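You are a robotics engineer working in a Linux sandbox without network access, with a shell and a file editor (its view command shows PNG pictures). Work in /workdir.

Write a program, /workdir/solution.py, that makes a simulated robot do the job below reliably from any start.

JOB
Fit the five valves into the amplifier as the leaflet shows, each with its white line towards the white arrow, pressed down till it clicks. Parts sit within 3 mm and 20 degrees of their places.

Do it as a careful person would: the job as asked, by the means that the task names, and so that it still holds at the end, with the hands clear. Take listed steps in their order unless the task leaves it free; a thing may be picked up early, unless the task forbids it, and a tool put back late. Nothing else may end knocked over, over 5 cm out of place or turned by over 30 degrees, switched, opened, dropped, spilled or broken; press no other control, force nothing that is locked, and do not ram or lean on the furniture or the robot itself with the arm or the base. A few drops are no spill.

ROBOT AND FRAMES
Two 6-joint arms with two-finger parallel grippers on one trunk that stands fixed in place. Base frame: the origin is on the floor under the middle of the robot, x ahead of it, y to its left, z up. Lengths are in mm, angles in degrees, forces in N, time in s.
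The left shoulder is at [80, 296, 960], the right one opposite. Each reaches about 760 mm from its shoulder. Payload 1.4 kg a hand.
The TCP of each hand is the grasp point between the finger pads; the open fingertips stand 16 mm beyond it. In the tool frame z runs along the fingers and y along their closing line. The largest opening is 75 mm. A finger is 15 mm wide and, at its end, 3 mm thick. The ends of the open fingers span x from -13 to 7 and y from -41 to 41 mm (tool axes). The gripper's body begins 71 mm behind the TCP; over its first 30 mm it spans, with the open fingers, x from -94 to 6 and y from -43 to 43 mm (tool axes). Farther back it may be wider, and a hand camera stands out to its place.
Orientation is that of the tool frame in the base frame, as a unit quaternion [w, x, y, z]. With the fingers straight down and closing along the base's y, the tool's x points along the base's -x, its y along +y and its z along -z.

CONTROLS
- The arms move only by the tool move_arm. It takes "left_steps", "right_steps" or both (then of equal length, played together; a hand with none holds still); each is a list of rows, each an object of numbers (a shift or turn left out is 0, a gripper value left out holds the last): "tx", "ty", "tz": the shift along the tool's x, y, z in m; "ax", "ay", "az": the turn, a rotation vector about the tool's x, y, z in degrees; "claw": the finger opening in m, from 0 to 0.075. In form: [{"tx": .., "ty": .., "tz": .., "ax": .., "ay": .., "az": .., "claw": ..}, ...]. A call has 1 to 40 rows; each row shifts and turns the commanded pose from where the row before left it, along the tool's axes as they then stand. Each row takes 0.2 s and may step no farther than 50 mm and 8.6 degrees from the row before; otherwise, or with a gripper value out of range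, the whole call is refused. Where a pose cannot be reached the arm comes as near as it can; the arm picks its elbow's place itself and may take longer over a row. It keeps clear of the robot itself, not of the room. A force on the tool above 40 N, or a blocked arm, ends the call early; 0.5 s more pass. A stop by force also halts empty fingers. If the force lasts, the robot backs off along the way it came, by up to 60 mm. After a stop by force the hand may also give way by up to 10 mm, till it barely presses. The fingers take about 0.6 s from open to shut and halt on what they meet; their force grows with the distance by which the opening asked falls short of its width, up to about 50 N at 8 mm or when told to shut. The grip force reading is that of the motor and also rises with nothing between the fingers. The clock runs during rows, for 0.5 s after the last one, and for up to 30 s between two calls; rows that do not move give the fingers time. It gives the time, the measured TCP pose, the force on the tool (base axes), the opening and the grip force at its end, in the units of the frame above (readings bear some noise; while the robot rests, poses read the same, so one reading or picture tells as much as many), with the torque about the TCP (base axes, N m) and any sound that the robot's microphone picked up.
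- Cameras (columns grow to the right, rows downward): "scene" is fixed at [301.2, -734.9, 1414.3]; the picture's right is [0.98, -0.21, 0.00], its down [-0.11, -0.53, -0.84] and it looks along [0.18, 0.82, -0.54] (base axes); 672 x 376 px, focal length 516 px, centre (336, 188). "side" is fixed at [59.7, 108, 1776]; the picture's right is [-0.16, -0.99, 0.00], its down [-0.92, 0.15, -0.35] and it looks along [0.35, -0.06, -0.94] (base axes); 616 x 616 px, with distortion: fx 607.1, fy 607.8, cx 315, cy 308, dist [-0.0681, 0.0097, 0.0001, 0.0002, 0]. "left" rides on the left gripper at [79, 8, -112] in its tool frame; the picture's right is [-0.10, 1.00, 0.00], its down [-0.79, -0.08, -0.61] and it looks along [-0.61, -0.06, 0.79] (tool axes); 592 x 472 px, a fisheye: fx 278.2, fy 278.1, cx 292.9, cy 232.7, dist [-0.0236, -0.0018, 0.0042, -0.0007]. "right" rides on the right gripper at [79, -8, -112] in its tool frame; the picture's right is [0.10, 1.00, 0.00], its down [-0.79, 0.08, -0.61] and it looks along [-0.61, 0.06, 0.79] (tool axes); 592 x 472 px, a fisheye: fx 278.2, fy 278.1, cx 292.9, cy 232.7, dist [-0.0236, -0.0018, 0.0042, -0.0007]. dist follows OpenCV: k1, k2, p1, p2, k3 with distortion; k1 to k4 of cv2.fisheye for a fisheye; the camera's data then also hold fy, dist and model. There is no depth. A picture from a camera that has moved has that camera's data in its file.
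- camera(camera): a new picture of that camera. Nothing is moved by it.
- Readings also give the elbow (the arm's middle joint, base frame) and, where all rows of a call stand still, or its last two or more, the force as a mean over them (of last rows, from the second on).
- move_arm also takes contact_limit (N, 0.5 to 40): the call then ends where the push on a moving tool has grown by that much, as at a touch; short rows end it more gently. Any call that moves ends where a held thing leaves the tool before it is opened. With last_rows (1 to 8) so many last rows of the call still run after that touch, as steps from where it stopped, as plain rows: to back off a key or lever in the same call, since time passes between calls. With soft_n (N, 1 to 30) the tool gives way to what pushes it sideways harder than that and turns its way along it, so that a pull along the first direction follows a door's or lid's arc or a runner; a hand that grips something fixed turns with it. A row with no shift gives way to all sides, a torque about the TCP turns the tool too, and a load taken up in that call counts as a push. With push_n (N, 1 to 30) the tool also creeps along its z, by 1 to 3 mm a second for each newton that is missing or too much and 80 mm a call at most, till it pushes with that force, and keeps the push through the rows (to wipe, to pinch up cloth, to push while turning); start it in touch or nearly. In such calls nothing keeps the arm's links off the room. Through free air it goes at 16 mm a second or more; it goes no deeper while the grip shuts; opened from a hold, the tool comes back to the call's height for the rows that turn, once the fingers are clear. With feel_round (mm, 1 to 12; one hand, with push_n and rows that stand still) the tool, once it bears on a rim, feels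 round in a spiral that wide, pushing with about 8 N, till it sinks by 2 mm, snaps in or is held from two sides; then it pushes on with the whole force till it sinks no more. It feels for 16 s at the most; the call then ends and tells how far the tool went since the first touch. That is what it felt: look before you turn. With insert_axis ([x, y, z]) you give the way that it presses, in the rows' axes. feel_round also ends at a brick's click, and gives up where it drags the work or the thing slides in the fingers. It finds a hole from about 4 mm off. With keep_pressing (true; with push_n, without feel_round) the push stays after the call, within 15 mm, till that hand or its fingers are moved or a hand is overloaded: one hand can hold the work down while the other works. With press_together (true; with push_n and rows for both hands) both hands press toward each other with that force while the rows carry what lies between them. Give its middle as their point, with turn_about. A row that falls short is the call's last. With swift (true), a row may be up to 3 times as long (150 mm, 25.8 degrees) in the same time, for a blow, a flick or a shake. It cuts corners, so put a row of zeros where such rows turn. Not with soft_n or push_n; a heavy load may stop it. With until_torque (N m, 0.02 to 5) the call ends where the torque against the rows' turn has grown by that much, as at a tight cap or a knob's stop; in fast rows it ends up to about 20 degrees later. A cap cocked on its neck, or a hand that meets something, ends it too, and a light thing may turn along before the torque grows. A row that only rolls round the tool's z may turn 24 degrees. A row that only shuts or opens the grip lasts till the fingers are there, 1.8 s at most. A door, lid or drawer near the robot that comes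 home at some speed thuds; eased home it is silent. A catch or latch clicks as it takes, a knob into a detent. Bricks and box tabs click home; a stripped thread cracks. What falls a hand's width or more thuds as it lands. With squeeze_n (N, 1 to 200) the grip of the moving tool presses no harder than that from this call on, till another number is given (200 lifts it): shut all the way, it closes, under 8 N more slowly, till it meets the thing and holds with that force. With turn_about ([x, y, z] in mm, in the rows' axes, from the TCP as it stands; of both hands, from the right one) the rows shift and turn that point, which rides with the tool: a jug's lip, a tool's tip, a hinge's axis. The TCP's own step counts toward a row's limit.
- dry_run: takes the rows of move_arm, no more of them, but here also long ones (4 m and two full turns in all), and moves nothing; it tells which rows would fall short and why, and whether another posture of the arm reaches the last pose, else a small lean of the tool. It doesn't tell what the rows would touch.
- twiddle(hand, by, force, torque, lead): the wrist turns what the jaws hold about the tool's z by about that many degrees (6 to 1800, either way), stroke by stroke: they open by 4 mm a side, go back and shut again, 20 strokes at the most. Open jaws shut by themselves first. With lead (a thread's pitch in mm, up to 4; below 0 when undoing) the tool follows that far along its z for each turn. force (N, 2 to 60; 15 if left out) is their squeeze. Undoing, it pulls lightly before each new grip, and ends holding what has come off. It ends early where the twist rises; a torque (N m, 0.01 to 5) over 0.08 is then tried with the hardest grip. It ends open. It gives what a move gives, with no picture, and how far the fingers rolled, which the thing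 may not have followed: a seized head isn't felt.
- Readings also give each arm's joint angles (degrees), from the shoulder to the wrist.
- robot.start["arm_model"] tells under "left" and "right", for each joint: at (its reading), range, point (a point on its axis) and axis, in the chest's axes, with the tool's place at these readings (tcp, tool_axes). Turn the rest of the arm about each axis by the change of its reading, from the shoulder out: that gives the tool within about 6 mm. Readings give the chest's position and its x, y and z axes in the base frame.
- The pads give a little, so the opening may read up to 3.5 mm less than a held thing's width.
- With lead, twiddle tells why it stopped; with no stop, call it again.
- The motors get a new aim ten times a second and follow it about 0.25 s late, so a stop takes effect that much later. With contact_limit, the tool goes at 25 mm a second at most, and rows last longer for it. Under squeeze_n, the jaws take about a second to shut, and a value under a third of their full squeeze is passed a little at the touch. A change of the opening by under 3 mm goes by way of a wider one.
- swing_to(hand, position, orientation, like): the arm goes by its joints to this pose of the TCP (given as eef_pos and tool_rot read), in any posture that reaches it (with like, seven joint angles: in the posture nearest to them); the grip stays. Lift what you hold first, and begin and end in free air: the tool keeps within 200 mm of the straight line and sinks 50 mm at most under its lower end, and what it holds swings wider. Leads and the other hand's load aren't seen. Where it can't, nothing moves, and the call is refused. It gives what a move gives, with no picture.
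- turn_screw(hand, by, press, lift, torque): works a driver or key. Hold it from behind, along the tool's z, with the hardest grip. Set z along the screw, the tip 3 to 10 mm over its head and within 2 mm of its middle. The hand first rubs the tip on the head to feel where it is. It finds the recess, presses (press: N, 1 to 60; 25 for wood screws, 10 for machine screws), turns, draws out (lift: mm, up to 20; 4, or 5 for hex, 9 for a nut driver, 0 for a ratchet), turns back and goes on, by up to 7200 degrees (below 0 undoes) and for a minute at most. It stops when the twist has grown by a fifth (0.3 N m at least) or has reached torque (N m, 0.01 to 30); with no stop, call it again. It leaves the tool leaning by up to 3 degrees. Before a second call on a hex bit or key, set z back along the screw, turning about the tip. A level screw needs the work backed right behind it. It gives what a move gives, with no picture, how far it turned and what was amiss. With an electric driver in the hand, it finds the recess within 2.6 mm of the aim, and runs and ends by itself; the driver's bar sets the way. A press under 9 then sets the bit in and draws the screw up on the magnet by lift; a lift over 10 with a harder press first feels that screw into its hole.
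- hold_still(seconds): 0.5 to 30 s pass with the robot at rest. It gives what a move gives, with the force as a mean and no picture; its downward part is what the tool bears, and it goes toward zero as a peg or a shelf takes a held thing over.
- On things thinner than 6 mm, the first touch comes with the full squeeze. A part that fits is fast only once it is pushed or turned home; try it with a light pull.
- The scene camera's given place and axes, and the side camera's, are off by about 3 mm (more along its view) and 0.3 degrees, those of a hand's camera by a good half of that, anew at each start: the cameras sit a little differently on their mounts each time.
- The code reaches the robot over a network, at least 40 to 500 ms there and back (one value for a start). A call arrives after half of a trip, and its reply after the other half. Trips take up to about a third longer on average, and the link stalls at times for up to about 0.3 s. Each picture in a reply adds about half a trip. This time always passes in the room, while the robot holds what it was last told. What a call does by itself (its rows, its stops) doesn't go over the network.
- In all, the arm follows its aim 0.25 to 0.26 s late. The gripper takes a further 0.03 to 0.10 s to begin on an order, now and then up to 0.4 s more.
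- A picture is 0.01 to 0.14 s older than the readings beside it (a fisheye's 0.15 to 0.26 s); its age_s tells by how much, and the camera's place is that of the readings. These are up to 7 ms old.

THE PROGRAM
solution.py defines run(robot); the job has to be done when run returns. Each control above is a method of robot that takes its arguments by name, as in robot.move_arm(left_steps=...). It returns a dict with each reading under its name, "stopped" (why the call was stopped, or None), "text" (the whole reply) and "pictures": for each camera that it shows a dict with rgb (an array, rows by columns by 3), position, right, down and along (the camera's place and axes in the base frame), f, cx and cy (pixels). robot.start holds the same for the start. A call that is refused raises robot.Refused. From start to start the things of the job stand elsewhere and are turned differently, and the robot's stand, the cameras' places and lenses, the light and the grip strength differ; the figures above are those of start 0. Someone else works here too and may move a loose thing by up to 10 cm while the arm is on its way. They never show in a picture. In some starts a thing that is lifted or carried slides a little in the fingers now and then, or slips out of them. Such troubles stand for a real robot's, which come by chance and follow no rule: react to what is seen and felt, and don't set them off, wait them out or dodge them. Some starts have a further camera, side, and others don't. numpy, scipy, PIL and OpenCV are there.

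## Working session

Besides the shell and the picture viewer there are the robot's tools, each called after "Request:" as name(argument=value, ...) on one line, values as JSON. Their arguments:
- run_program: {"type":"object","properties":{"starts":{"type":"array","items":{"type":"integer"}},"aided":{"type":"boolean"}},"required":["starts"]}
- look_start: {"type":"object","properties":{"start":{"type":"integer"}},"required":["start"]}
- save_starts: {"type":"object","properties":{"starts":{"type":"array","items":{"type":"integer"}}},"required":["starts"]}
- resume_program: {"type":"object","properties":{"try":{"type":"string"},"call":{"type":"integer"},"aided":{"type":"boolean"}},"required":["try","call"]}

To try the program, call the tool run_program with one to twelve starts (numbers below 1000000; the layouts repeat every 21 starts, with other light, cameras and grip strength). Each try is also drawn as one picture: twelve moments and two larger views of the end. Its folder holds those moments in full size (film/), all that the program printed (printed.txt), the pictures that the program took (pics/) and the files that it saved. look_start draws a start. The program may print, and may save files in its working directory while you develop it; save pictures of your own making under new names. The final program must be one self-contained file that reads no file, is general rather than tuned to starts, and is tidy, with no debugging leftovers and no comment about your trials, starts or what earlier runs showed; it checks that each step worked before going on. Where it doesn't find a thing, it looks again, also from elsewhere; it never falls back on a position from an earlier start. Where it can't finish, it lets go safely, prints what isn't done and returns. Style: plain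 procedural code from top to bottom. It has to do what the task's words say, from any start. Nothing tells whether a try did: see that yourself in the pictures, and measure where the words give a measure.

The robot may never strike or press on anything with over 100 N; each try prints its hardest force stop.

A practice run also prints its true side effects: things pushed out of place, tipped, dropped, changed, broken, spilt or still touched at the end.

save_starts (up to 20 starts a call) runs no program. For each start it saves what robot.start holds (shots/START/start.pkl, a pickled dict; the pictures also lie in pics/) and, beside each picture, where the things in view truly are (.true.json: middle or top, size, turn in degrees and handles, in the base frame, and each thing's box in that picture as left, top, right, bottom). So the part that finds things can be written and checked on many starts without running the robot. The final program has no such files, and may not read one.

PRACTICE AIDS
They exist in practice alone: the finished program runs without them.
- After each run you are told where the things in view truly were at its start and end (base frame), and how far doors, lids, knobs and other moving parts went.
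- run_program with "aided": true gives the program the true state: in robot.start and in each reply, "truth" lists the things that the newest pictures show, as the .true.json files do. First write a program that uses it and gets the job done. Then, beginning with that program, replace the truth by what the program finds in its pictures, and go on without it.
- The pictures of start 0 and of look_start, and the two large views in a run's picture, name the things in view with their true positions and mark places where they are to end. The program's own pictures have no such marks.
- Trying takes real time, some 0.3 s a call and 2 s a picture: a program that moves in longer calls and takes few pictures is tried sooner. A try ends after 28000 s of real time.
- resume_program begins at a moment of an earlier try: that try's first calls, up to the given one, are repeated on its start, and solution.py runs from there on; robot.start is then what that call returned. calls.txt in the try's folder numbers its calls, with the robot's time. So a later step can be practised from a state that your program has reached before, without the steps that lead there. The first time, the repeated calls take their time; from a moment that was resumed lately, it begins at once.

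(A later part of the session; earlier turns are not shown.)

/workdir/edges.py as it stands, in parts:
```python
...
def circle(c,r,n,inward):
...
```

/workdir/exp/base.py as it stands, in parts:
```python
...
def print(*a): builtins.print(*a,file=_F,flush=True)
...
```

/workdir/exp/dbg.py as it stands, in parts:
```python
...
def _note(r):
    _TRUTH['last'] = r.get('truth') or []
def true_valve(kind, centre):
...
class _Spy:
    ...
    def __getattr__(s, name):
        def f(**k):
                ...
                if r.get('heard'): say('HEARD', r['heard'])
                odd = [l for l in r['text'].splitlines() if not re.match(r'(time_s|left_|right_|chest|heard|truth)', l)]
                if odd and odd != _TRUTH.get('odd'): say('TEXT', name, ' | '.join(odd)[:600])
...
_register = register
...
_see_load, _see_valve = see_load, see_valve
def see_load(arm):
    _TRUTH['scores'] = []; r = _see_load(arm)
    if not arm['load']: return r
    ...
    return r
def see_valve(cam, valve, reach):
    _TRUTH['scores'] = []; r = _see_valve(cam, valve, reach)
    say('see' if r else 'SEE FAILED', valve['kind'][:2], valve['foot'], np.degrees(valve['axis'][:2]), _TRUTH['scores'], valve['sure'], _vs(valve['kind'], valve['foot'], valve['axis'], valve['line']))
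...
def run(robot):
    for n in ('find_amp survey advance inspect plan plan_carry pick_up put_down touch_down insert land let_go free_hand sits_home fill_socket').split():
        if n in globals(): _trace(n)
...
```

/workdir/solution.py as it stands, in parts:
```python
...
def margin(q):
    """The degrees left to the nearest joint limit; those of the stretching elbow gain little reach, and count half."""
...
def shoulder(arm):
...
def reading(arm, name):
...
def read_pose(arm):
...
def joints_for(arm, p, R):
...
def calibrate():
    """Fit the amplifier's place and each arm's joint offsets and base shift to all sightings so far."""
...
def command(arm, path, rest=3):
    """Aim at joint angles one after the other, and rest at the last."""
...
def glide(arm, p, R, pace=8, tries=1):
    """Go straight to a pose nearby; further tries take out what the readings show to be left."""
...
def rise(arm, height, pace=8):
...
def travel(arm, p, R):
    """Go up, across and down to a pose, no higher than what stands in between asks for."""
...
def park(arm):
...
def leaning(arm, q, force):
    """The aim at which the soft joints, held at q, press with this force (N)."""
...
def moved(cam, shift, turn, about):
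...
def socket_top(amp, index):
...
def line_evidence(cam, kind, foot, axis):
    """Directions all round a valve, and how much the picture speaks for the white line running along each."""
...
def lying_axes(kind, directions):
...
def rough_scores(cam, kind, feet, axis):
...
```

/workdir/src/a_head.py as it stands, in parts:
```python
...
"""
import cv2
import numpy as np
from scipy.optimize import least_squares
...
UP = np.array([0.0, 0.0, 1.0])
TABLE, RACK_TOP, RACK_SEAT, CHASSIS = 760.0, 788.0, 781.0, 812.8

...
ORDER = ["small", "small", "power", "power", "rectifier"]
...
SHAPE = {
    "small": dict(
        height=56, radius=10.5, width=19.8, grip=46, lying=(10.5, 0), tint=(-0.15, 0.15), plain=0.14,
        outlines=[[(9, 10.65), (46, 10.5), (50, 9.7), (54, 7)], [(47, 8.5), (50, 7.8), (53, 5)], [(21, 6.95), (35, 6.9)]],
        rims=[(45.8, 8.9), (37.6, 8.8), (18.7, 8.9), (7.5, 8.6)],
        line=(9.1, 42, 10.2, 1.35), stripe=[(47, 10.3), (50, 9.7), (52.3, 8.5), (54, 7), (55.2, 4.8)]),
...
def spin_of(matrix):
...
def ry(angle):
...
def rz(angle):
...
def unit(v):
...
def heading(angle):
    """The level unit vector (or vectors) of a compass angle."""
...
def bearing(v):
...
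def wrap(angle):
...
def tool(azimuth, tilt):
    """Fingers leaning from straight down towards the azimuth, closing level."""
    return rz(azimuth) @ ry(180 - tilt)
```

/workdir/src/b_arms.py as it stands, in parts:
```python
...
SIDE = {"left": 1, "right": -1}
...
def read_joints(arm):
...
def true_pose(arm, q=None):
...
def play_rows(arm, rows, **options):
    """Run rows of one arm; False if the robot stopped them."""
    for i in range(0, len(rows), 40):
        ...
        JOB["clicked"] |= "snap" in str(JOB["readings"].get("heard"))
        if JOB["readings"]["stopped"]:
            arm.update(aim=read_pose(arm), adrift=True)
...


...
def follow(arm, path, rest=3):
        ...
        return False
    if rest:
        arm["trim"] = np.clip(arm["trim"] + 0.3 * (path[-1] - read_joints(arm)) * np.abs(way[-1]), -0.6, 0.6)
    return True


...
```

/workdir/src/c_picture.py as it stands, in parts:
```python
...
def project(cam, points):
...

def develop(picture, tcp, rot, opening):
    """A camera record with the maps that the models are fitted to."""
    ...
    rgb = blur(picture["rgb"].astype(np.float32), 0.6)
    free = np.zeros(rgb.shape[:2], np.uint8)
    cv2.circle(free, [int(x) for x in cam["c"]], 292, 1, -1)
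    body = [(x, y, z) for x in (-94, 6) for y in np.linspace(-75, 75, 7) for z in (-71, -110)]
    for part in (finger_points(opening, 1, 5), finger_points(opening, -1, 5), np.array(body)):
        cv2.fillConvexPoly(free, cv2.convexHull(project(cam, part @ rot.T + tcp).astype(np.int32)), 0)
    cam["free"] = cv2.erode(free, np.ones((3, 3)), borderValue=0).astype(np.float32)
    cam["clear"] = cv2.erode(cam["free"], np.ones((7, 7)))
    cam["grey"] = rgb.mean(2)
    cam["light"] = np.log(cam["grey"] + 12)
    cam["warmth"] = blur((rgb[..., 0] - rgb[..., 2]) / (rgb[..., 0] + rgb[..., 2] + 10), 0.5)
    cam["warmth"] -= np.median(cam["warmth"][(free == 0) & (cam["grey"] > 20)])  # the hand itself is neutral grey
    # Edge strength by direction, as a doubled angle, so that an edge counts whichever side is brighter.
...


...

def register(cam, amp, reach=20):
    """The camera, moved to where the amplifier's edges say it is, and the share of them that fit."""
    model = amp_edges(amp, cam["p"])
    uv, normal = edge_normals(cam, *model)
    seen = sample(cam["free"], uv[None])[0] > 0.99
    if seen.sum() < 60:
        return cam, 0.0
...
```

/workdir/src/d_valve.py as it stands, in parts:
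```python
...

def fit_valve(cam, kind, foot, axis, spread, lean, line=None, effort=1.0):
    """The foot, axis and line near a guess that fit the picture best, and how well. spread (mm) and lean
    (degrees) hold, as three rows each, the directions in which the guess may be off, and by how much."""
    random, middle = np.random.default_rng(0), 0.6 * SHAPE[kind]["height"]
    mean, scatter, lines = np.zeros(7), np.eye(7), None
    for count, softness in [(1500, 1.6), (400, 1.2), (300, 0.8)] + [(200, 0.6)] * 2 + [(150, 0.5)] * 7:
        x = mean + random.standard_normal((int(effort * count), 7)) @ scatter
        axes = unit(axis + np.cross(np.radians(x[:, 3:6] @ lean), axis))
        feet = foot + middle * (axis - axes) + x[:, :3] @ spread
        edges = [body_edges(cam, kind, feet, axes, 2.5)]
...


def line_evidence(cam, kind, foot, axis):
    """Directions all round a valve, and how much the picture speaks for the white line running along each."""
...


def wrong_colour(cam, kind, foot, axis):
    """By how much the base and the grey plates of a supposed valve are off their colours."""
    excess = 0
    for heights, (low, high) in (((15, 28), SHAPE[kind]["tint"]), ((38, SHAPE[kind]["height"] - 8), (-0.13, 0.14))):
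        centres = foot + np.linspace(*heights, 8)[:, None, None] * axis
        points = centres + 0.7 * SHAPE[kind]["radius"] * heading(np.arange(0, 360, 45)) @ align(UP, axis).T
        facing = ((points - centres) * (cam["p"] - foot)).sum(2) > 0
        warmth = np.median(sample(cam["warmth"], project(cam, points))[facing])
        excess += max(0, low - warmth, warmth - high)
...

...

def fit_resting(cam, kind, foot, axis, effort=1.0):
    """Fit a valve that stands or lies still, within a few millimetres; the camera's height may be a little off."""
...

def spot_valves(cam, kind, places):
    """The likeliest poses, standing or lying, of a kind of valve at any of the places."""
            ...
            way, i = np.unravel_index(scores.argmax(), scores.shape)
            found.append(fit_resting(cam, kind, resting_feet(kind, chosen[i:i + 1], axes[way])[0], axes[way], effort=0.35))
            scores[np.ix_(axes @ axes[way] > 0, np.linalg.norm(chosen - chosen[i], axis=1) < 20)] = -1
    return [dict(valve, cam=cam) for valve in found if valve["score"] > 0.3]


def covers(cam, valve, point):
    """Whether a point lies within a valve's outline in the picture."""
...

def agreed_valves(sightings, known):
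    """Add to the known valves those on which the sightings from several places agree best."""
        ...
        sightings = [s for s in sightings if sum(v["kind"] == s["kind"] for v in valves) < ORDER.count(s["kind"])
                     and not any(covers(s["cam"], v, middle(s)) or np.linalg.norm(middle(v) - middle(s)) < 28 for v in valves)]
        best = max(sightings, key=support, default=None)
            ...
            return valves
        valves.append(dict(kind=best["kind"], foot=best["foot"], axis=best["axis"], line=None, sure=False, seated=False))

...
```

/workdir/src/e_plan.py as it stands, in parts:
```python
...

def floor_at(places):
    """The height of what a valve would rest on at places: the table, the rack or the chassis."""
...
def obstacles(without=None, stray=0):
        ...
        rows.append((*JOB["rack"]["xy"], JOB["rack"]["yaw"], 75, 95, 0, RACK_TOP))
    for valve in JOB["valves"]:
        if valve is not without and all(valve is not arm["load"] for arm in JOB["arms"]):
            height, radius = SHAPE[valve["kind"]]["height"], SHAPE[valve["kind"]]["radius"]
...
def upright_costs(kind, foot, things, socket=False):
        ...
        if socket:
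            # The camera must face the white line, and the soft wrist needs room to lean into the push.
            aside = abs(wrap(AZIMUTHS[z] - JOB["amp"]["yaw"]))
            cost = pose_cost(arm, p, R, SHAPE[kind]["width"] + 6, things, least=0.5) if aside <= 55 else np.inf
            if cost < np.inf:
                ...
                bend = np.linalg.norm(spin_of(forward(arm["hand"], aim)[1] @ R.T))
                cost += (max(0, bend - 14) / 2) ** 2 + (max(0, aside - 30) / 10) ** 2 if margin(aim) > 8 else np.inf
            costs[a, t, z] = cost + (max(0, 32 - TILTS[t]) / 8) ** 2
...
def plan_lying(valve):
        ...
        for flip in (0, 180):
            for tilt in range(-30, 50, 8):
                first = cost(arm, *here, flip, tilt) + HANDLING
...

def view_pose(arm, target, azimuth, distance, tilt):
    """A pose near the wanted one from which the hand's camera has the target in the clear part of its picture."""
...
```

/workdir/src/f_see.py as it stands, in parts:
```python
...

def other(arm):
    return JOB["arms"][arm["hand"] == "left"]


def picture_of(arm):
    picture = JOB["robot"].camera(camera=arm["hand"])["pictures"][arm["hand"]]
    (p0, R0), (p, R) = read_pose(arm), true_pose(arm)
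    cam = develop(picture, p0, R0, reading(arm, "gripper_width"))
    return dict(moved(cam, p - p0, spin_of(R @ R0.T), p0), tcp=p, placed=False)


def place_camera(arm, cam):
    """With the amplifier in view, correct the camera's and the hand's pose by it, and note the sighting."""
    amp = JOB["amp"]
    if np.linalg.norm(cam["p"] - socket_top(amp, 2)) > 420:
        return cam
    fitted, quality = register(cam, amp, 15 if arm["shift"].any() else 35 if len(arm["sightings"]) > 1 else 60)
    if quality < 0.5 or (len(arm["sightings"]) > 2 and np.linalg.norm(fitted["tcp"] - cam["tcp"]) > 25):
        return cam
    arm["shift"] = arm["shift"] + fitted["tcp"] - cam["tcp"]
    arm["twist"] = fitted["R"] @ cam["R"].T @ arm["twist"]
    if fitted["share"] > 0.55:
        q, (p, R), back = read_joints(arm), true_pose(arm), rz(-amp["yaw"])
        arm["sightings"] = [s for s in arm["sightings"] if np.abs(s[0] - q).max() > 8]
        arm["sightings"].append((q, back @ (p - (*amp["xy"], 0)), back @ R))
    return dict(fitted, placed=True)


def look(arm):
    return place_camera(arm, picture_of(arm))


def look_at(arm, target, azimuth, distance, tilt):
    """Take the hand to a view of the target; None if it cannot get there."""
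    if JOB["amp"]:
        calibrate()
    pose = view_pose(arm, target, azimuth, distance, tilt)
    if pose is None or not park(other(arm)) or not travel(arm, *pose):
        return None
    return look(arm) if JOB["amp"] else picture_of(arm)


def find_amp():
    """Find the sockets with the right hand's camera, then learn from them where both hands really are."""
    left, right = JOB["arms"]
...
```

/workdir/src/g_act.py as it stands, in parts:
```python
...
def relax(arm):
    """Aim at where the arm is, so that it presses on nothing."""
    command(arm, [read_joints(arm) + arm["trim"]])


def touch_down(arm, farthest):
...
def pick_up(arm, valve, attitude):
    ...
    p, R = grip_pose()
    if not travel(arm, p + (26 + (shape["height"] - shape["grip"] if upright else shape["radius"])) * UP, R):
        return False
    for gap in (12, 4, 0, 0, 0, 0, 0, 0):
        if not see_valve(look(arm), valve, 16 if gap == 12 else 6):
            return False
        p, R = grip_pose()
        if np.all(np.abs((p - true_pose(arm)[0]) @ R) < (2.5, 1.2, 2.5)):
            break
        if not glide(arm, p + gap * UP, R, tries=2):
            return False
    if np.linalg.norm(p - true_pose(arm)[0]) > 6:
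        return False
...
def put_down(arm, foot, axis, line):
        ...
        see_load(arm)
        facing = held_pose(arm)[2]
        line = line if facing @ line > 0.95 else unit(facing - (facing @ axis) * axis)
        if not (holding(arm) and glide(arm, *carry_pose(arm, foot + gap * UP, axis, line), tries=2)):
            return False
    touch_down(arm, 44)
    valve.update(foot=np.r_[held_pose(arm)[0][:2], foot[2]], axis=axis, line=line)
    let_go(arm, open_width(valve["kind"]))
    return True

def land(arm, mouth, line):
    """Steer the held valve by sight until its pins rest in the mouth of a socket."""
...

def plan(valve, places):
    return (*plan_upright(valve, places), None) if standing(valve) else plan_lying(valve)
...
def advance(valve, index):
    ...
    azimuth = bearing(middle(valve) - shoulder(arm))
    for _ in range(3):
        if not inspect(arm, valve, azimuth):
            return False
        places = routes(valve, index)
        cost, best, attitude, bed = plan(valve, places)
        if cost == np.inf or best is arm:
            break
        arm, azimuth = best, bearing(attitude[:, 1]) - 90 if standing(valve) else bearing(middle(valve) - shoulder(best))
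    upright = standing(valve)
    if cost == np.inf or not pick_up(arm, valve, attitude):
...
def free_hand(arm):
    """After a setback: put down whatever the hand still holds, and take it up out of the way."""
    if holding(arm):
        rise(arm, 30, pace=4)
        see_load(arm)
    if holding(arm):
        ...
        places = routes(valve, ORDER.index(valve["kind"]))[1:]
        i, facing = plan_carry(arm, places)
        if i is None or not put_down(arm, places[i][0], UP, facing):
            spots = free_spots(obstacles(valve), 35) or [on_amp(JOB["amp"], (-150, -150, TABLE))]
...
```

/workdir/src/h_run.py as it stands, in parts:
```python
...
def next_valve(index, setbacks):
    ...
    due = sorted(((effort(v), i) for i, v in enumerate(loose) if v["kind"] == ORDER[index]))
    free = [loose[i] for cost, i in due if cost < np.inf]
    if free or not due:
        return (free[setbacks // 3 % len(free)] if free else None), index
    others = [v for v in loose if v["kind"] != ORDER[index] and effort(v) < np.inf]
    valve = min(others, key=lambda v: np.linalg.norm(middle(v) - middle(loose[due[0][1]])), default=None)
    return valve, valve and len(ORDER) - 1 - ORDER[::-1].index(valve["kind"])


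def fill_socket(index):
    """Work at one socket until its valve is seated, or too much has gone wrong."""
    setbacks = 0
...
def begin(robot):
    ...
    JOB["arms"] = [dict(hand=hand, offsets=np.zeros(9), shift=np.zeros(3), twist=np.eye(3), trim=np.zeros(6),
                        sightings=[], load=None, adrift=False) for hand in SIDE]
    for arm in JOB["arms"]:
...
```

```bash
cd /workdir; cp -r src src_v1
python3 - <<'E'
def sub(f,a,b):
    s=open('src/'+f).read(); assert s.count(a)==1,(f,a,s.count(a)); open('src/'+f,'w').write(s.replace(a,b))
# ---- arms
sub('b_arms.py','''    """Run rows of one arm; False if the robot stopped them."""''','''    """Run rows of one arm; False if the robot stopped them or fell short."""''')
sub('b_arms.py','''        if JOB["readings"]["stopped"]:''','''        if JOB["readings"]["stopped"] or "out of reach" in JOB["readings"]["text"]:''')
sub('b_arms.py','''    if rest:
        arm["trim"] = np.clip(arm["trim"] + 0.3 * (path[-1] - read_joints(arm)) * np.abs(way[-1]), -0.6, 0.6)
''','''    missed = path[-1] - read_joints(arm)
    if rest and np.abs(missed).max() < 1:
        arm["trim"] = np.clip(arm["trim"] + 0.25 * missed * np.abs(way[-1]), -0.6, 0.6)
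''')
# ---- pictures
sub('c_picture.py','''def develop(picture, tcp, rot, opening):''','''def hand_parts(opening):
    """The corners of the two fingers, the gripper's body and its camera, in the tool frame."""
    body = [(x, y, z) for x in (-94, 6) for y in np.linspace(-75, 75, 7) for z in (-71, -110)]
    camera = [(x, y, z) for x in (0, 100) for y in (-28, 28) for z in (-100, -140)]
    return [finger_points(opening, 1, 5), finger_points(opening, -1, 5), np.array(body), np.array(camera)]


def hide(cam, parts):
    """Leave out of a picture what lies within the hulls of these sets of points."""
    free = np.ones(cam["free"].shape, np.uint8)
    for part in parts:
        cv2.fillConvexPoly(free, cv2.convexHull(project(cam, part).astype(np.int32)), 0)
    cam["free"] = cam["free"] * cv2.erode(free, np.ones((3, 3)), borderValue=0)
    cam["clear"] = cv2.erode(cam["free"], np.ones((7, 7)))


def develop(picture, tcp, rot, opening):''')
sub('c_picture.py','''    free = np.zeros(rgb.shape[:2], np.uint8)
    cv2.circle(free, [int(x) for x in cam["c"]], 292, 1, -1)
    body = [(x, y, z) for x in (-94, 6) for y in np.linspace(-75, 75, 7) for z in (-71, -110)]
    for part in (finger_points(opening, 1, 5), finger_points(opening, -1, 5), np.array(body)):
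        cv2.fillConvexPoly(free, cv2.convexHull(project(cam, part @ rot.T + tcp).astype(np.int32)), 0)
    cam["free"] = cv2.erode(free, np.ones((3, 3)), borderValue=0).astype(np.float32)
    cam["clear"] = cv2.erode(cam["free"], np.ones((7, 7)))
''','''    cam["free"] = cv2.circle(np.zeros(rgb.shape[:2], np.float32), [int(x) for x in cam["c"]], 291, 1, -1)
    hide(cam, [part @ rot.T + tcp for part in hand_parts(opening)[:3]])
''')
sub('c_picture.py','''(free == 0) & (cam["grey"] > 20)''','''(cam["free"] == 0) & (cam["grey"] > 20)''')
sub('c_picture.py','''def register(cam, amp, reach=20):
    """The camera, moved to where the amplifier's edges say it is, and the share of them that fit."""
    model = amp_edges(amp, cam["p"])
    uv, normal = edge_normals(cam, *model)
    seen = sample(cam["free"], uv[None])[0] > 0.99
''','''def register(cam, amp, valves, reach):
    """The camera, moved to where the amplifier's edges say it is, and the share of them that fit."""
    model = amp_edges(amp, cam["p"])
    uv, normal = edge_normals(cam, *model)
    seen = sample(cam["free"], uv[None])[0] > 0.99
    for valve in valves:
        seen &= ~covers(cam["p"], valve, model[0], 0)
''')
# ---- valves
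sub('d_valve.py','''def fit_valve(cam, kind, foot, axis, spread, lean, line=None, effort=1.0):
    """The foot, axis and line near a guess that fit the picture best, and how well. spread (mm) and lean
    (degrees) hold, as three rows each, the directions in which the guess may be off, and by how much."""
    random, middle = np.random.default_rng(0), 0.6 * SHAPE[kind]["height"]
    mean, scatter, lines = np.zeros(7), np.eye(7), None
''','''def view_axes(cam, point):
    """The directions across and up the picture at a point, and that of the ray to it."""
    ray = unit(point - cam["p"])
    across = unit(np.cross(ray, UP))
    return np.array([across, np.cross(across, ray), ray])


def facing(cam, foot, axis, line):
    """The cosine of the angle round a valve from its line to the camera."""
    return line @ unit(np.cross(np.cross(axis, cam["p"] - foot), axis))


def fit_valve(cams, kind, foot, axis, spread, lean, line=None, effort=1.0):
    """The foot, axis and line near a guess that fit the pictures best, and how well. spread (mm) and lean
    (degrees) hold, as three rows each, the directions in which the guess may be off, and by how much."""
    random, centre = np.random.default_rng(0), 0.6 * SHAPE[kind]["height"]
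    mean, scatter = np.zeros(7), np.eye(7)
    lined = [line is not None and facing(cam, foot, axis, line) > 0.5 for cam in cams]
''')
s=open('src/d_valve.py').read()
i=s.index('        feet = foot + middle * (axis - axes)');j=s.index('def line_evidence')
s=s[:i]+'''        feet, score = foot + centre * (axis - axes) + x[:, :3] @ spread, 0
        if any(lined):
            lines = unit(np.cross(np.cross(axes, line + 0.1 * x[:, 6:] * np.cross(axis, line)), axes))
        for cam, line_shows in zip(cams, lined):
            edges = [body_edges(cam, kind, feet, axes, 2.5)] + ([line_edges(kind, feet, axes, lines)] if line_shows else [])
            points, along, shown = map(np.hstack, zip(*edges))
            uv, match = edge_match(cam, blur(cam["edges"], softness), points, along)
            clear = sample(cam["clear"], uv.mean(0)[None])
            score = score + (match * shown * clear).sum(1) / max(clear.sum(), 0.5 * clear.size) / len(cams)
        best = np.argsort(0.002 * (x ** 2).sum(1) - score)[:20]
        mean = x[best[:8]].mean(0)
        scatter = np.linalg.cholesky(1.3 * np.cov(x[best].T) + 0.15 * scatter.T @ scatter).T
    best = best[:8]
    return feet[best].mean(0), unit(axes[best].mean(0)), unit(lines[best].mean(0)) if any(lined) else line, score[best[0]]


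'''+s[j:]
i=s.index('def fit_resting');j=s.index('def spot_valves')
s=s[:i]+'''def fit_resting(cam, kind, foot, axis, depth, effort=1.0):
    """Fit a valve that stands or lies still, within a few millimetres across the ray and depth along it."""
    spread = view_axes(cam, foot + axis * SHAPE[kind]["height"] / 2) * [[2.5], [2.5], [depth]]
    lean = np.diag((0.7, 0.7, 0 if axis[2] > 0.7 else 4))
    foot, axis, _, score = fit_valve([cam], kind, foot, axis, spread, lean, None, effort)
    return dict(kind=kind, foot=foot, axis=axis, score=score)


'''+s[j:]
s=s.replace('''            found.append(fit_resting(cam, kind, resting_feet(kind, chosen[i:i + 1], axes[way])[0], axes[way], effort=0.35))
''','''            valve = fit_resting(cam, kind, resting_feet(kind, chosen[i:i + 1], axes[way])[0], axes[way], 4, effort=0.35)
            found.append(dict(valve, eye=cam["p"], score=valve["score"] - 0.8 * wrong_colour(cam, valve)))
''').replace('''[dict(valve, cam=cam) for valve in found if''','''[valve for valve in found if''')
s=s.replace('''def wrong_colour(cam, kind, foot, axis):
    """By how much the base and the grey plates of a supposed valve are off their colours."""
    excess = 0
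''','''def wrong_colour(cam, valve):
    """By how much the base and the grey plates of a supposed valve are off their colours."""
    kind, foot, axis, excess = valve["kind"], valve["foot"], valve["axis"], 0
''').replace('''        facing = ((points - centres) * (cam["p"] - foot)).sum(2) > 0
        warmth = np.median(sample(cam["warmth"], project(cam, points))[facing])''','''        near_side = ((points - centres) * (cam["p"] - foot)).sum(2) > 0
        warmth = np.median(sample(cam["warmth"], project(cam, points))[near_side])''')
i=s.index('def covers');j=s.index('def agreed_valves')
s=s[:i]+'''def covers(eye, valve, points, border=5):
    """Whether points lie within a valve's outline, and a border round it, as seen from the eye."""
    shape = SHAPE[valve["kind"]]
    centres = valve["foot"] + np.linspace(14, shape["height"] - 10, 12)[:, None] * valve["axis"] - eye
    return np.linalg.norm(np.cross(centres, unit(points - eye)[..., None, :]), axis=-1).min(-1) < shape["radius"] + border


'''+s[j:]
s=s.replace('covers(s["cam"], v, middle(s))','covers(s["eye"], v, middle(s))')
s=s.replace('''valves.append(dict(kind=best["kind"], foot=best["foot"], axis=best["axis"], line=None, sure=False, seated=False))''','''valves.append(dict(kind=best["kind"], foot=best["foot"], axis=best["axis"], line=None, hints=0, sure=False, seated=False))''')
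open('src/d_valve.py','w').write(s)
# ---- planning
s=open('src/e_plan.py').read()
i=s.index('def view_pose')
s=s[:i]+'''def hands_apart(arm, p, R):
    """The gap between a hand at this pose and the other hand, where that holds a valve."""
    if other(arm)["load"] is None:
        return np.inf
    a, b, (there, attitude) = hand_points(arm, 75), hand_points(other(arm), 50), true_pose(other(arm))
    distances = np.linalg.norm((a[:, :3] @ R.T + p)[:, None] - (b[:, :3] @ attitude.T + there), axis=2)
    return (distances - a[:, 3:] - b[:, 3]).min()


def view_pose(arm, target, azimuth, distance, tilt):
    """A pose near the wanted one from which the hand's camera has the target in the clear part of its picture."""
    things, options = obstacles(), [(np.inf, None)]
    around = [valve for valve in resting_valves() if np.hypot(*(middle(valve) - target)[:2]) > 25]
    for turn, lean, back in product(range(-90, 91, 10), range(-14, 22, 7), (0, 30, 60)):
        R, cost = tool(azimuth + turn, tilt + lean), (turn / 15) ** 2 + (lean / 7) ** 2 + back / 20
        eye = target - (distance + back) * R @ (-0.26, 0, 0.966)
        p = eye - R @ CAMERA
        cost += 12 * any(covers(eye, v, target, 12) and (target - middle(v)) @ (target - eye) > 0 for v in around)
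        if cost < min(option[0] for option in options) + 1e-6 and hands_apart(arm, p, R) > 55:
            options.append((cost + pose_cost(arm, p, R, 75, things, least=12), (p, R)))
    return min(options, key=lambda option: option[0])[1]
'''
s=s.replace('''def floor_at(places):''','''def other(arm):
    return JOB["arms"][arm["hand"] == "left"]


def resting_valves():
    return [valve for valve in JOB["valves"] if all(valve is not arm["load"] for arm in JOB["arms"])]


def floor_at(places):''')
s=s.replace('''    for valve in JOB["valves"]:
        if valve is not without and all(valve is not arm["load"] for arm in JOB["arms"]):''','''    for valve in resting_valves():
        if valve is not without:''')
s=s.replace('''            # The camera must face the white line, and the soft wrist needs room to lean into the push.
            aside = abs(wrap(AZIMUTHS[z] - JOB["amp"]["yaw"]))
''','''            # The camera must face the white line, the other hand needs room to look on from its side,
            # and the soft wrist needs room to lean into the push.
            aside = SIDE[arm["hand"]] * wrap(AZIMUTHS[z] - JOB["amp"]["yaw"])
''').replace('''least=0.5) if aside <= 55 else np.inf''','''least=0.5) if -55 <= aside <= 25 else np.inf''')
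s=s.replace('''(max(0, aside - 30) / 10) ** 2 if margin''','''(max(0, -30 - aside, aside + 5) / 10) ** 2 if margin''')
s=s.replace('for tilt in range(-30, 50, 8):','for tilt in range(-30, 51, 8):')
open('src/e_plan.py','w').write(s)
sub('a_head.py','import cv2\n','from itertools import product\n\nimport cv2\n')
sub('a_head.py','''TABLE, RACK_TOP''','''CAMERA = np.array([79.0, 0.0, -112.0])  # a hand's camera in its tool frame
TABLE, RACK_TOP''')
sub('a_head.py','''closing level."""
    return rz(azimuth) @ ry(180 - tilt)


''','''closing level."""
    return rz(azimuth) @ ry(180 - tilt)


def azimuth_of(R):
    return bearing(R[:, 1]) - 90

''')
E
grep -n "bearing(R\[:, 1\])\|bearing(attitude" src/*.py; python3 -c "
exec(open('src/a_head.py').read()); print(wrap(azimuth_of(tool(30,40))), tool(30,40)[:,1])"
```

```text
src/e_plan.py:157:    z, lacking = round((bearing(R[:, 1]) + 90) / 10), lacking_turn(R @ line)
src/g_act.py:180:        arm, azimuth = best, bearing(attitude[:, 1]) - 90 if standing(valve) else bearing(middle(valve) - shoulder(best))Traceback (most recent call last):
  File "<stdin>", line 182, in <module>
  File "<stdin>", line 2, in sub
AssertionError: ('a_head.py', 'closing level."""\n    return rz(azimuth) @ ry(180 - tilt)\n\n\n', 0)
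Traceback (most recent call last):
  File "<string>", line 2, in <module>
    exec(open('src/a_head.py').read()); print(wrap(azimuth_of(tool(30,40))), tool(30,40)[:,1])
                                                   ^^^^^^^^^^
NameError: name 'azimuth_of' is not defined
```

```bash
cd /workdir; python3 - <<'E'
s=open('src/a_head.py').read()
s=s.replace('''    return rz(azimuth) @ ry(180 - tilt)

''','''    return rz(azimuth) @ ry(180 - tilt)


def azimuth_of(R):
    return bearing(R[:, 1]) - 90

''')
import re
s=re.sub(r'\n{4,}','\n\n\n',s)
open('src/a_head.py','w').write(s)
s=open('src/e_plan.py').read()
s=s.replace('round((bearing(R[:, 1]) + 90) / 10)','round((azimuth_of(R) - AZIMUTHS[0]) / 10)')
open('src/e_plan.py','w').write(s)

s=open('src/f_see.py').read()
i=s.index('def other');j=s.index('def find_amp')
s=s[:i]+'''def picture_of(arm):
    picture = JOB["robot"].camera(camera=arm["hand"])["pictures"][arm["hand"]]
    (p0, R0), (p, R) = read_pose(arm), true_pose(arm)
    cam = moved(develop(picture, p0, R0, reading(arm, "gripper_width")), p - p0, spin_of(R @ R0.T), p0)
    there, attitude = true_pose(other(arm))
    parts = [part @ attitude.T + there for part in hand_parts(reading(other(arm), "gripper_width"))]
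    hide(cam, [part for part in parts if ((part - cam["p"]) @ cam["R"][:, 2]).min() > 0])
    return dict(cam, tcp=p, placed=False)


def place_camera(arm, cam):
    """With the amplifier in plain view, correct the camera's and the hand's pose by it, and note the sighting."""
    amp, known = JOB["amp"], len(arm["sightings"]) > 2
    eye = min((cam["p"] - socket_top(amp, i) for i in range(len(ORDER))), key=np.linalg.norm)
    if known and (np.linalg.norm(eye) > 340 or np.linalg.norm(eye) > max(230, 2.4 * eye[2])):
        return cam
    valves = resting_valves() + [dict(a["load"], foot=held_pose(a)[0], axis=held_pose(a)[1]) for a in JOB["arms"] if a["load"]]
    fitted, quality = register(cam, amp, valves, 15 if arm["shift"].any() else 35 if len(arm["sightings"]) > 1 else 60)
    if quality < 0.5 or (known and np.linalg.norm(fitted["tcp"] - cam["tcp"]) > 20):
        return cam
    arm["shift"] = arm["shift"] + fitted["tcp"] - cam["tcp"]
    arm["twist"] = fitted["R"] @ cam["R"].T @ arm["twist"]
    if fitted["share"] > 0.55 and not arm["pressing"]:
        q, (p, R), back = read_joints(arm), true_pose(arm), rz(-amp["yaw"])
        arm["sightings"] = [s for s in arm["sightings"] if np.abs(s[0] - q).max() > 8]
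        arm["sightings"].append((q, back @ (p - (*amp["xy"], 0)), back @ R))
    return dict(fitted, placed=True)


def look(arm):
    return place_camera(arm, picture_of(arm))


def look_at(arm, target, azimuth, distance, tilt):
    """Take the hand to a view of the target; None if it cannot get there."""
    if JOB["amp"]:
        calibrate()
    pose = view_pose(arm, target, azimuth, distance, tilt)
    if pose is None or not (other(arm)["load"] or park(other(arm))) or not travel(arm, *pose):
        return None
    return look(arm) if JOB["amp"] else picture_of(arm)


'''+s[j:]
i=s.index('def see_valve')
s=s[:i]+'''def see_valve(cam, valve, reach, depth):
    """Find a resting valve again, up to reach across and depth along the camera's ray from where it was,
    and note what shows of its white line."""
    kind, half = valve["kind"], SHAPE[valve["kind"]]["height"] / 2
    across, upwards, ray = view_axes(cam, middle(valve))
    # What seems higher in the picture is farther away rather than off its floor.
    away = upwards * (reach, reach, min(reach, 9)) * (reach, reach, min(reach, 9))
    tall = np.sqrt(away @ upwards)
    shifts = np.array([a * across + b * away / tall ** 2 for a in np.arange(-reach, reach + 1, 2) for b in np.arange(-tall, tall + 1, 2)])
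    axes = UP[None] if standing(valve) else lying_axes(kind, bearing(valve["axis"]) + np.arange(-12, 13, 6))
    scores = np.array([rough_scores(cam, kind, middle(valve) - half * axis + shifts, axis) for axis in axes])
    way, i = np.unravel_index((scores - 0.0015 * np.linalg.norm(shifts, axis=1)).argmax(), scores.shape)
    found = fit_resting(cam, kind, middle(valve) - half * axes[way] + shifts[i], axes[way], depth)
    if found["score"] < 0.27:
        return False
    valve.update(foot=found["foot"], axis=found["axis"])
    lines, evidence = line_evidence(cam, kind, valve["foot"], valve["axis"])
    if evidence.max() > SHAPE[kind]["plain"]:
        valve.update(line=lines[evidence.argmax()], sure=True)
    elif not valve["sure"]:
        # Not being plain to see, the line faces away; only from above does its end on the top show well.
        weight = 1 if ray @ valve["axis"] < -0.85 else 0.3
        valve["hints"] = valve["hints"] + weight * evidence - 0.15 * np.maximum(-lines @ ray, 0.4)
        valve["line"] = lines[valve["hints"].argmax()]
    return True


def in_plain_view(cam, valve):
    points = valve["foot"] + np.linspace(0, SHAPE[valve["kind"]]["height"], 5)[:, None] * valve["axis"]
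    return (np.linalg.norm(middle(valve) - cam["p"]) < 330 and sample(cam["clear"], project(cam, points)[None]).min() > 0.99
            and not any(covers(cam["p"], v, points).any() for v in JOB["valves"] if v is not valve))


def inspect(arm, valve, azimuth, from_top):
    """Take a close look at a valve and its neighbours; False if they are not where they were."""
    for turn in (0, 30, -30):
        cam = look_at(arm, middle(valve), azimuth + turn, 215, 34 - abs(turn) / 4)
        if cam and see_valve(cam, valve, 24, 3) and wrong_colour(cam, valve) < 0.15:
            break
    else:
        return False
    others = [v for v in JOB["valves"] if v is not valve and not v["seated"] and in_plain_view(cam, v)]
    if not all([see_valve(cam, v, 20, 3) for v in others]) and not JOB["surveyed"]:
        return False
    if from_top and standing(valve) and not valve["sure"]:
        cam = look_at(arm, grip_point(valve), azimuth, 190, 5)
        if cam:
            see_valve(cam, valve, 12, 1)
    return True


def holding(arm):
    return arm["load"] is not None and reading(arm, "gripper_width") > 0.5 * SHAPE[arm["load"]["kind"]]["width"]


def held_pose(arm):
    p, R = true_pose(arm)
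    foot, axis, line = arm["grasp"]
    return p + R @ foot, R @ axis, R @ line


def note_grasp(arm, foot, axis, line):
    p, R = true_pose(arm)
    arm["grasp"] = ((foot - p) @ R, axis @ R, unit(line - (line @ axis) * axis) @ R)


def see_load(arm, watched=False):
    """Measure how the valve sits in the fingers, where it may have slid; False if it is not seen there.
    One camera judges distance and forward lean poorly, so these are kept unless the other hand's looks on too."""
    if not holding(arm):
        return False
    cams, kind = [look(arm)], arm["load"]["kind"]
    if watched and cams[0]["placed"]:
        cams += [cam for cam in [look(other(arm))] if cam["placed"]]
    (foot, axis, line), (x, y, z) = held_pose(arm), true_pose(arm)[1].T
    views, free = view_axes(cams[0], true_pose(arm)[0]), 2 if len(cams) > 1 else 0.4
    kept = fit_valve(cams, kind, foot, axis, views * [[1.5], [1.5], [free]], views * [[1.3 * free], [2], [2]], line)
    slid = fit_valve(cams, kind, foot, axis, np.array([6 * x, 1.5 * y, 6 * z]), np.array([x, 8 * y, z]), line)
    foot, axis, fitted_line, score = slid if slid[3] > kept[3] + 0.06 / len(cams) ** 2 else kept
    if score < 0.22:
        return False
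    lines, evidence = line_evidence(cams[0], kind, foot, axis)
    if evidence.max() > SHAPE[kind]["plain"]:
        line, arm["load"]["sure"] = lines[evidence.argmax()], True
    elif kind != "small" and facing(cams[0], foot, axis, line) > 0.75:
        line, arm["load"]["sure"] = -line, False
    note_grasp(arm, foot, axis, fitted_line if fitted_line @ line > 0.98 else line)
    return True


def sits_home(arm, valve):
    """Whether a valve that has been let go is seen to stand right down in its socket, turned the right way."""
    verdict = True
    for turn in (None, 0, 25):
        cam = look(arm) if turn is None else look_at(arm, middle(valve), JOB["amp"]["yaw"] + turn, 200, 40)
        if cam and cam["placed"]:
            foot, _, line, score = fit_valve([cam], valve["kind"], valve["foot"], UP, np.diag((0.6, 0.6, 3)), np.eye(3), valve["line"])
            verdict = score > 0.25 and foot[2] < CHASSIS + 3 and line @ valve["line"] > 0.95
            if verdict:
                break
    return verdict
'''
open('src/f_see.py','w').write(s)

s=open('src/g_act.py').read()
def sub(a,b):
    global s
    assert s.count(a)==1,(a,s.count(a)); s=s.replace(a,b)
sub('''    command(arm, [read_joints(arm) + arm["trim"]])
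''','''    command(arm, [read_joints(arm) + arm["trim"]])
    arm["pressing"] = False
''')
sub('''    if not travel(arm, p + (26 + (shape["height"] - shape["grip"] if upright else shape["radius"])) * UP, R):
        return False
    for gap in (12, 4, 0, 0, 0, 0, 0, 0):
        if not see_valve(look(arm), valve, 16 if gap == 12 else 6):
            return False
        p, R = grip_pose()
        if np.all(np.abs((p - true_pose(arm)[0]) @ R) < (2.5, 1.2, 2.5)):
            break
        if not glide(arm, p + gap * UP, R, tries=2):
            return False
''','''    hover = 26 + (shape["height"] - shape["grip"] if upright else shape["radius"])
    if not (park(other(arm)) and travel(arm, p + hover * UP, R) and see_valve(look(arm), valve, 12, 1.5)):
        return False
    for gap in (14, 5, 0, 0, 0, 0, 0, 0):
        p, R = grip_pose()
        if np.all(np.abs((p - true_pose(arm)[0]) @ R) < (3, 1.3, 3)):
            break
        if not glide(arm, p + gap * UP, R, tries=2):
            return False
        see_valve(look(arm), valve, 4, 0.4)
''')
sub('''        facing = held_pose(arm)[2]
        line = line if facing @ line > 0.95 else unit(facing - (facing @ axis) * axis)
''','''        seen = held_pose(arm)[2]
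        line = line if seen @ line > 0.95 else unit(seen - (seen @ axis) * axis)
''')
sub('''axis=axis, line=line)
    let_go(arm, open_width''','''axis=axis, line=line, hints=0)
    let_go(arm, open_width''')
i=s.index('def land');j=s.index('def plan(valve')
s=s[:i]+'''def land(arm, seat, line):
    """Steer the held valve by sight until its pins rest in the mouth of a socket."""
    depth, attitude = 0, None
    for _ in range(36):
        if not see_load(arm, watched=True):
            return False
        foot, axis, seen = held_pose(arm)
        if seen @ line < 0.8 or axis[2] < 0.94:
            return False
        off, gap, square = np.hypot(*(foot - seat)[:2]), foot[2] - seat[2], axis[2] > 0.9985 and seen @ line > 0.993
        if gap < -2 and off < 3 or square and off < 2 and gap < 0.6 + depth / 4:
            return True
        if attitude is None or not square:
            attitude = carry_pose(arm, seat, UP, line)[1]
        over = seat - attitude @ arm["grasp"][0]
        if square and gap < 9 and off < (1.3 if gap > 2.5 else 2):
            depth += 1.5
            moved_on = glide(arm, over - depth * UP, attitude, pace=2.5)
        elif gap < 3:
            depth, moved_on = 0, rise(arm, 8 - gap, pace=3)
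        else:
            depth, moved_on = 0, glide(arm, over + max(6.5, gap / 2.2) * UP, attitude, tries=2)
        if not moved_on:
            return False
    return False


def press(arm, p, R, force):
    """Lean down on the held valve with a force, keeping the hand over p at the attitude R."""
    q = joints_for(arm, np.r_[p[:2], true_pose(arm)[0][2] - 2], R)
    arm["pressing"] = True
    return command(arm, [leaning(arm, q, -force * UP) + arm["trim"]])


def press_home(arm, seat, line):
    """Press on the valve harder and harder, for as long as it stands in the socket's mouth, until it clicks."""
    for forces in ((2, 4, 6, 8), (10, 12, 14), (16, 18, 20)):
        p, R = carry_pose(arm, seat, UP, line)
        for force in forces:
            clicked = JOB["clicked"]
            if not press(arm, p, R, force) or clicked:
                return
        if not JOB["clicked"]:
            foot = held_pose(arm)[0] if see_load(arm, watched=True) else seat + 99
            if foot[2] > seat[2] - 1.5 and np.hypot(*(foot - seat)[:2]) > 1.5:
                return


def insert(arm, index):
    """Set the held valve into its socket, with the other hand's camera looking on, and press it home."""
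    valve, seat, arrow = arm["load"], socket_top(JOB["amp"], index), JOB["amp"]["yaw"] + 180

    def ease(turn):
        return min(margin(joints_for(arm, *carry_pose(arm, seat + 8 * UP, UP, heading(arrow + turn)))), 16) - abs(turn) / 5

    line = heading(arrow + max(range(-8, 9, 2), key=ease))
    if not travel(arm, *carry_pose(arm, seat + 26 * UP, UP, line)):
        return False
    for aside in (70, 55, 85):
        cam = look_at(other(arm), seat + 15 * UP, azimuth_of(true_pose(arm)[1]) + SIDE[arm["hand"]] * aside, 250, 36)
        if cam and cam["placed"]:
            break
    JOB["clicked"] = False
    for _ in range(5):
        if not land(arm, seat, line):
            return False
        press_home(arm, seat, line)
        relax(arm)
        if JOB["clicked"]:
            valve.update(foot=np.r_[seat[:2], CHASSIS], axis=UP, line=line, seated=True)
            JOB["amp"]["filled"] = index + 1
            let_go(arm, reading(arm, "gripper_width") + 12)
            valve["seated"] = sits_home(arm, valve)
            JOB["amp"]["filled"] = index + valve["seated"]
            return valve["seated"]
        if see_load(arm, watched=True) and held_pose(arm)[0][2] > seat[2] - 3:
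            rise(arm, seat[2] + 9 - held_pose(arm)[0][2], pace=3)
    return False


'''+s[j:]
sub('''    for _ in range(3):
        if not inspect(arm, valve, azimuth):
            return False
        places = routes(valve, index)
        cost, best, attitude, bed = plan(valve, places)
        if cost == np.inf or best is arm:
            break
        arm, azimuth = best, bearing(attitude[:, 1]) - 90 if standing(valve) else bearing(middle(valve) - shoulder(best))
''','''    for first_look in (True, False):
        if not inspect(arm, valve, azimuth, from_top=first_look):
            return False
        places, looker = routes(valve, index), arm
        cost, arm, attitude, bed = plan(valve, places)
        if cost == np.inf or arm is looker:
            break
        azimuth = azimuth_of(attitude) if standing(valve) else bearing(middle(valve) - shoulder(arm))
''')
sub('''    if holding(arm):
        rise(arm, 30, pace=4)''','''    if holding(arm):
        park(other(arm))
        rise(arm, 30, pace=4)''')
s=s.replace("i, facing = plan_carry(arm, places)","i, turned = plan_carry(arm, places)").replace("places[i][0], UP, facing)","places[i][0], UP, turned)")
open('src/g_act.py','w').write(s)

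s=open('src/h_run.py').read()
i=s.index('    free = [loose');j=s.index('def fill_socket')
s=s[:i]+'''    free = [loose[i] for cost, i in due if cost < np.inf]
    if free or not due:
        return (free[setbacks // 3 % len(free)] if free else None), index
    wanted = loose[due[setbacks % len(due)][1]]
    near = [v for v in loose if v["kind"] != wanted["kind"] and np.linalg.norm(middle(v) - middle(wanted)) < 170 and effort(v) < np.inf]
    valve = min(near, key=lambda v: np.linalg.norm(middle(v) - middle(wanted)), default=wanted)
    return valve, index if valve is wanted else len(ORDER) - 1 - ORDER[::-1].index(valve["kind"])


'''+s[j:]
s=s.replace('load=None, adrift=False)','load=None, adrift=False, pressing=False)')
open('src/h_run.py','w').write(s)

s=open('exp/dbg.py').read()
s=s.replace('''def register(cam, amp, reach=20):
    c, q = _register(cam, amp, reach)''','''def register(cam, amp, valves, reach):
    c, q = _register(cam, amp, valves, reach)''')
s=s.replace('''def see_load(arm):
    _TRUTH['scores'] = []; r = _see_load(arm)''','''def see_load(arm, watched=False):
    _TRUTH['scores'] = []; r = _see_load(arm, watched)''')
s=s.replace('''def see_valve(cam, valve, reach):
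    _TRUTH['scores'] = []; r = _see_valve(cam, valve, reach)''','''def see_valve(cam, valve, reach, depth):
    _TRUTH['scores'] = []; r = _see_valve(cam, valve, reach, depth)''')
s=s.replace("r'(time_s|left_|right_|chest|heard|truth)'","r'(time_s|left_|right_|chest|heard|truth|left joints allow|right joints allow)'")
s=s.replace("_TRUTH['last'] = r.get('truth') or []","_TRUTH['last'] = r.get('truth') or []")
s=s.replace("insert land let_go","insert land press_home let_go")
open('exp/dbg.py','w').write(s)
E
./build.sh exp/dbg.py; python3 -m pyflakes solution.py 2>/dev/null | head; cat mock.py
```

```text
1469 solution.py
from lib import *
import json
from t17 import tpose
def layout(s):
    T={}
    for f in glob.glob(f'shots/{s}/pics/*.true.json')+glob.glob(f'shots/{s+21}/pics/*.true.json'):
        d=json.load(open(f));d=d if isinstance(d,list) else d['things']
        for t in d:
            if 'valve' in t['name']: T[t['name'],tuple(round(x/4) for x in t['centre'])]=t
    return list(T.values())
AMPS.update({11:(650,-150),15:(650,-150)})
class Mock:
    class Refused(Exception): pass
    def __init__(s):
        s.P={'left':(np.array([311.,243,1030]),tool(0,0)),'right':(np.array([269.,-18,1008]),tool(0,0))};s.w={'left':75,'right':75};s.t=0;s.start=s.rep();s.low=99;s.calls=0;s.gap=99
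    def rep(s):
        r=dict(stopped=None,time_s=s.t)
        for h,(p,R) in s.P.items():
            x,y,z,w=Rotation.from_matrix(R).as_quat();r.update({h+'_eef_pos':p,h+'_tool_rot':[w,x,y,z],h+'_gripper_width':s.w[h]})
        return r
    def move_arm(s,**k):
        h='left' if 'left_steps' in k else 'right';p,R=s.P[h];rows=k[h+'_steps'];assert 1<=len(rows)<=40
        arm=JOB['arms'][h=='right']
        for r in rows:
            t=np.array([r.get(n,0) for n in('tx','ty','tz')])*1000;a=[r.get(n,0) for n in('ax','ay','az')]
            assert np.linalg.norm(t)<=50 and np.linalg.norm(a)<=8.6
            p=p+R@t;R=R@spin(a)
            if 'claw' in r: s.w[h]=r['claw']*1000 or SHAPE[CUR[0]]['width']
            s.low=min(s.low,margin(inverse(h,p,R)))
        s.P[h]=(p,R);s.t+=.5+.2*len(rows);s.calls+=1;return s.rep()
CUR=[None]
import lib
lib.PLAY[:]=0
lib.calibrate=lambda:None
lib.look=lambda arm:dict(placed=True)
lib.see_valve=lambda c,v,s:True
lib.see_load=lambda a:True
lib.touch_down=lambda arm,f:rise(arm,-10)
lib.sits_home=lambda a,v:True
lib.in_plain_view=lambda c,v:False
def _press(arm,p,R,f):
    JOB['clicked']=f>13
    if f==4: glide(arm,p-7*UP,R)
    return True
lib.press=_press
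def az(R): return 'az%.0f t%.0f'%(wrap(bearing(R[:,1])-90),np.degrees(np.arccos(-R[2,2])))
out=[]
_pu=lib.pick_up;_pd=lib.put_down;_in=lib.insert
def pu(arm,v,R):
    CUR[0]=v['kind'];out.append(f"{arm['hand'][0].upper()}[c{pose_cost(arm,grip_point(v),R,open_width(v['kind']),obstacles(v)):.0f}");return _pu(arm,v,R)
def pd(arm,f,a,l):
    out.append(">]");return _pd(arm,f,a,l)
def ins(arm,i):
    p,R=carry_pose(arm,np.r_[socket_top(JOB['amp'],i)[:2],CHASSIS],UP,heading(180));q=joints_for(arm,p,R)
    out.append(f"> V{i+1} {az(R)} gap{clearance(hand_points(arm,SHAPE[ORDER[i]]['width']+6),p,R,obstacles()):.0f} b{np.linalg.norm(spin_of(forward(arm['hand'],leaning(arm,q,-14*UP))[1]@R.T)):.0f} e{q[2]:.0f}]");return _in(arm,i)
lib.pick_up=pu;lib.put_down=pd;lib.insert=ins
lib.find_amp=lambda:JOB.update(amp=AMP[0]) or True
AMP=[None]
if __name__=='__main__':
  for s in [int(x) for x in sys.argv[1:]]:
    T=layout(s);AMP[0]=dict(xy=np.array([AMPS[s][0]-22.7,AMPS[s][1]]),yaw=0.,filled=0)
    def sv():
        if JOB['valves']: out.append('SETBACK');return
        for t in T:
            if t['name'].endswith('valve'):
                k,f,a=tpose(t);JOB['valves'].append(dict(kind=k,foot=f,axis=a,line=heading(t['yaw']-90) if a[2]>.7 else unit(UP-a[2]*a),seated=False,sure=True))
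            if t['name']=='valve rack': JOB['rack']=dict(xy=np.array(t['centre'][:2]),yaw=t['yaw']+90)
    lib.survey=sv;out.clear();m=Mock();t0=time.time();lib.run(m)
    print(s,AMPS[s],*out,'robot',round(m.t),'calls',m.calls,'margin',round(m.low),'cpu',round(time.time()-t0))
```

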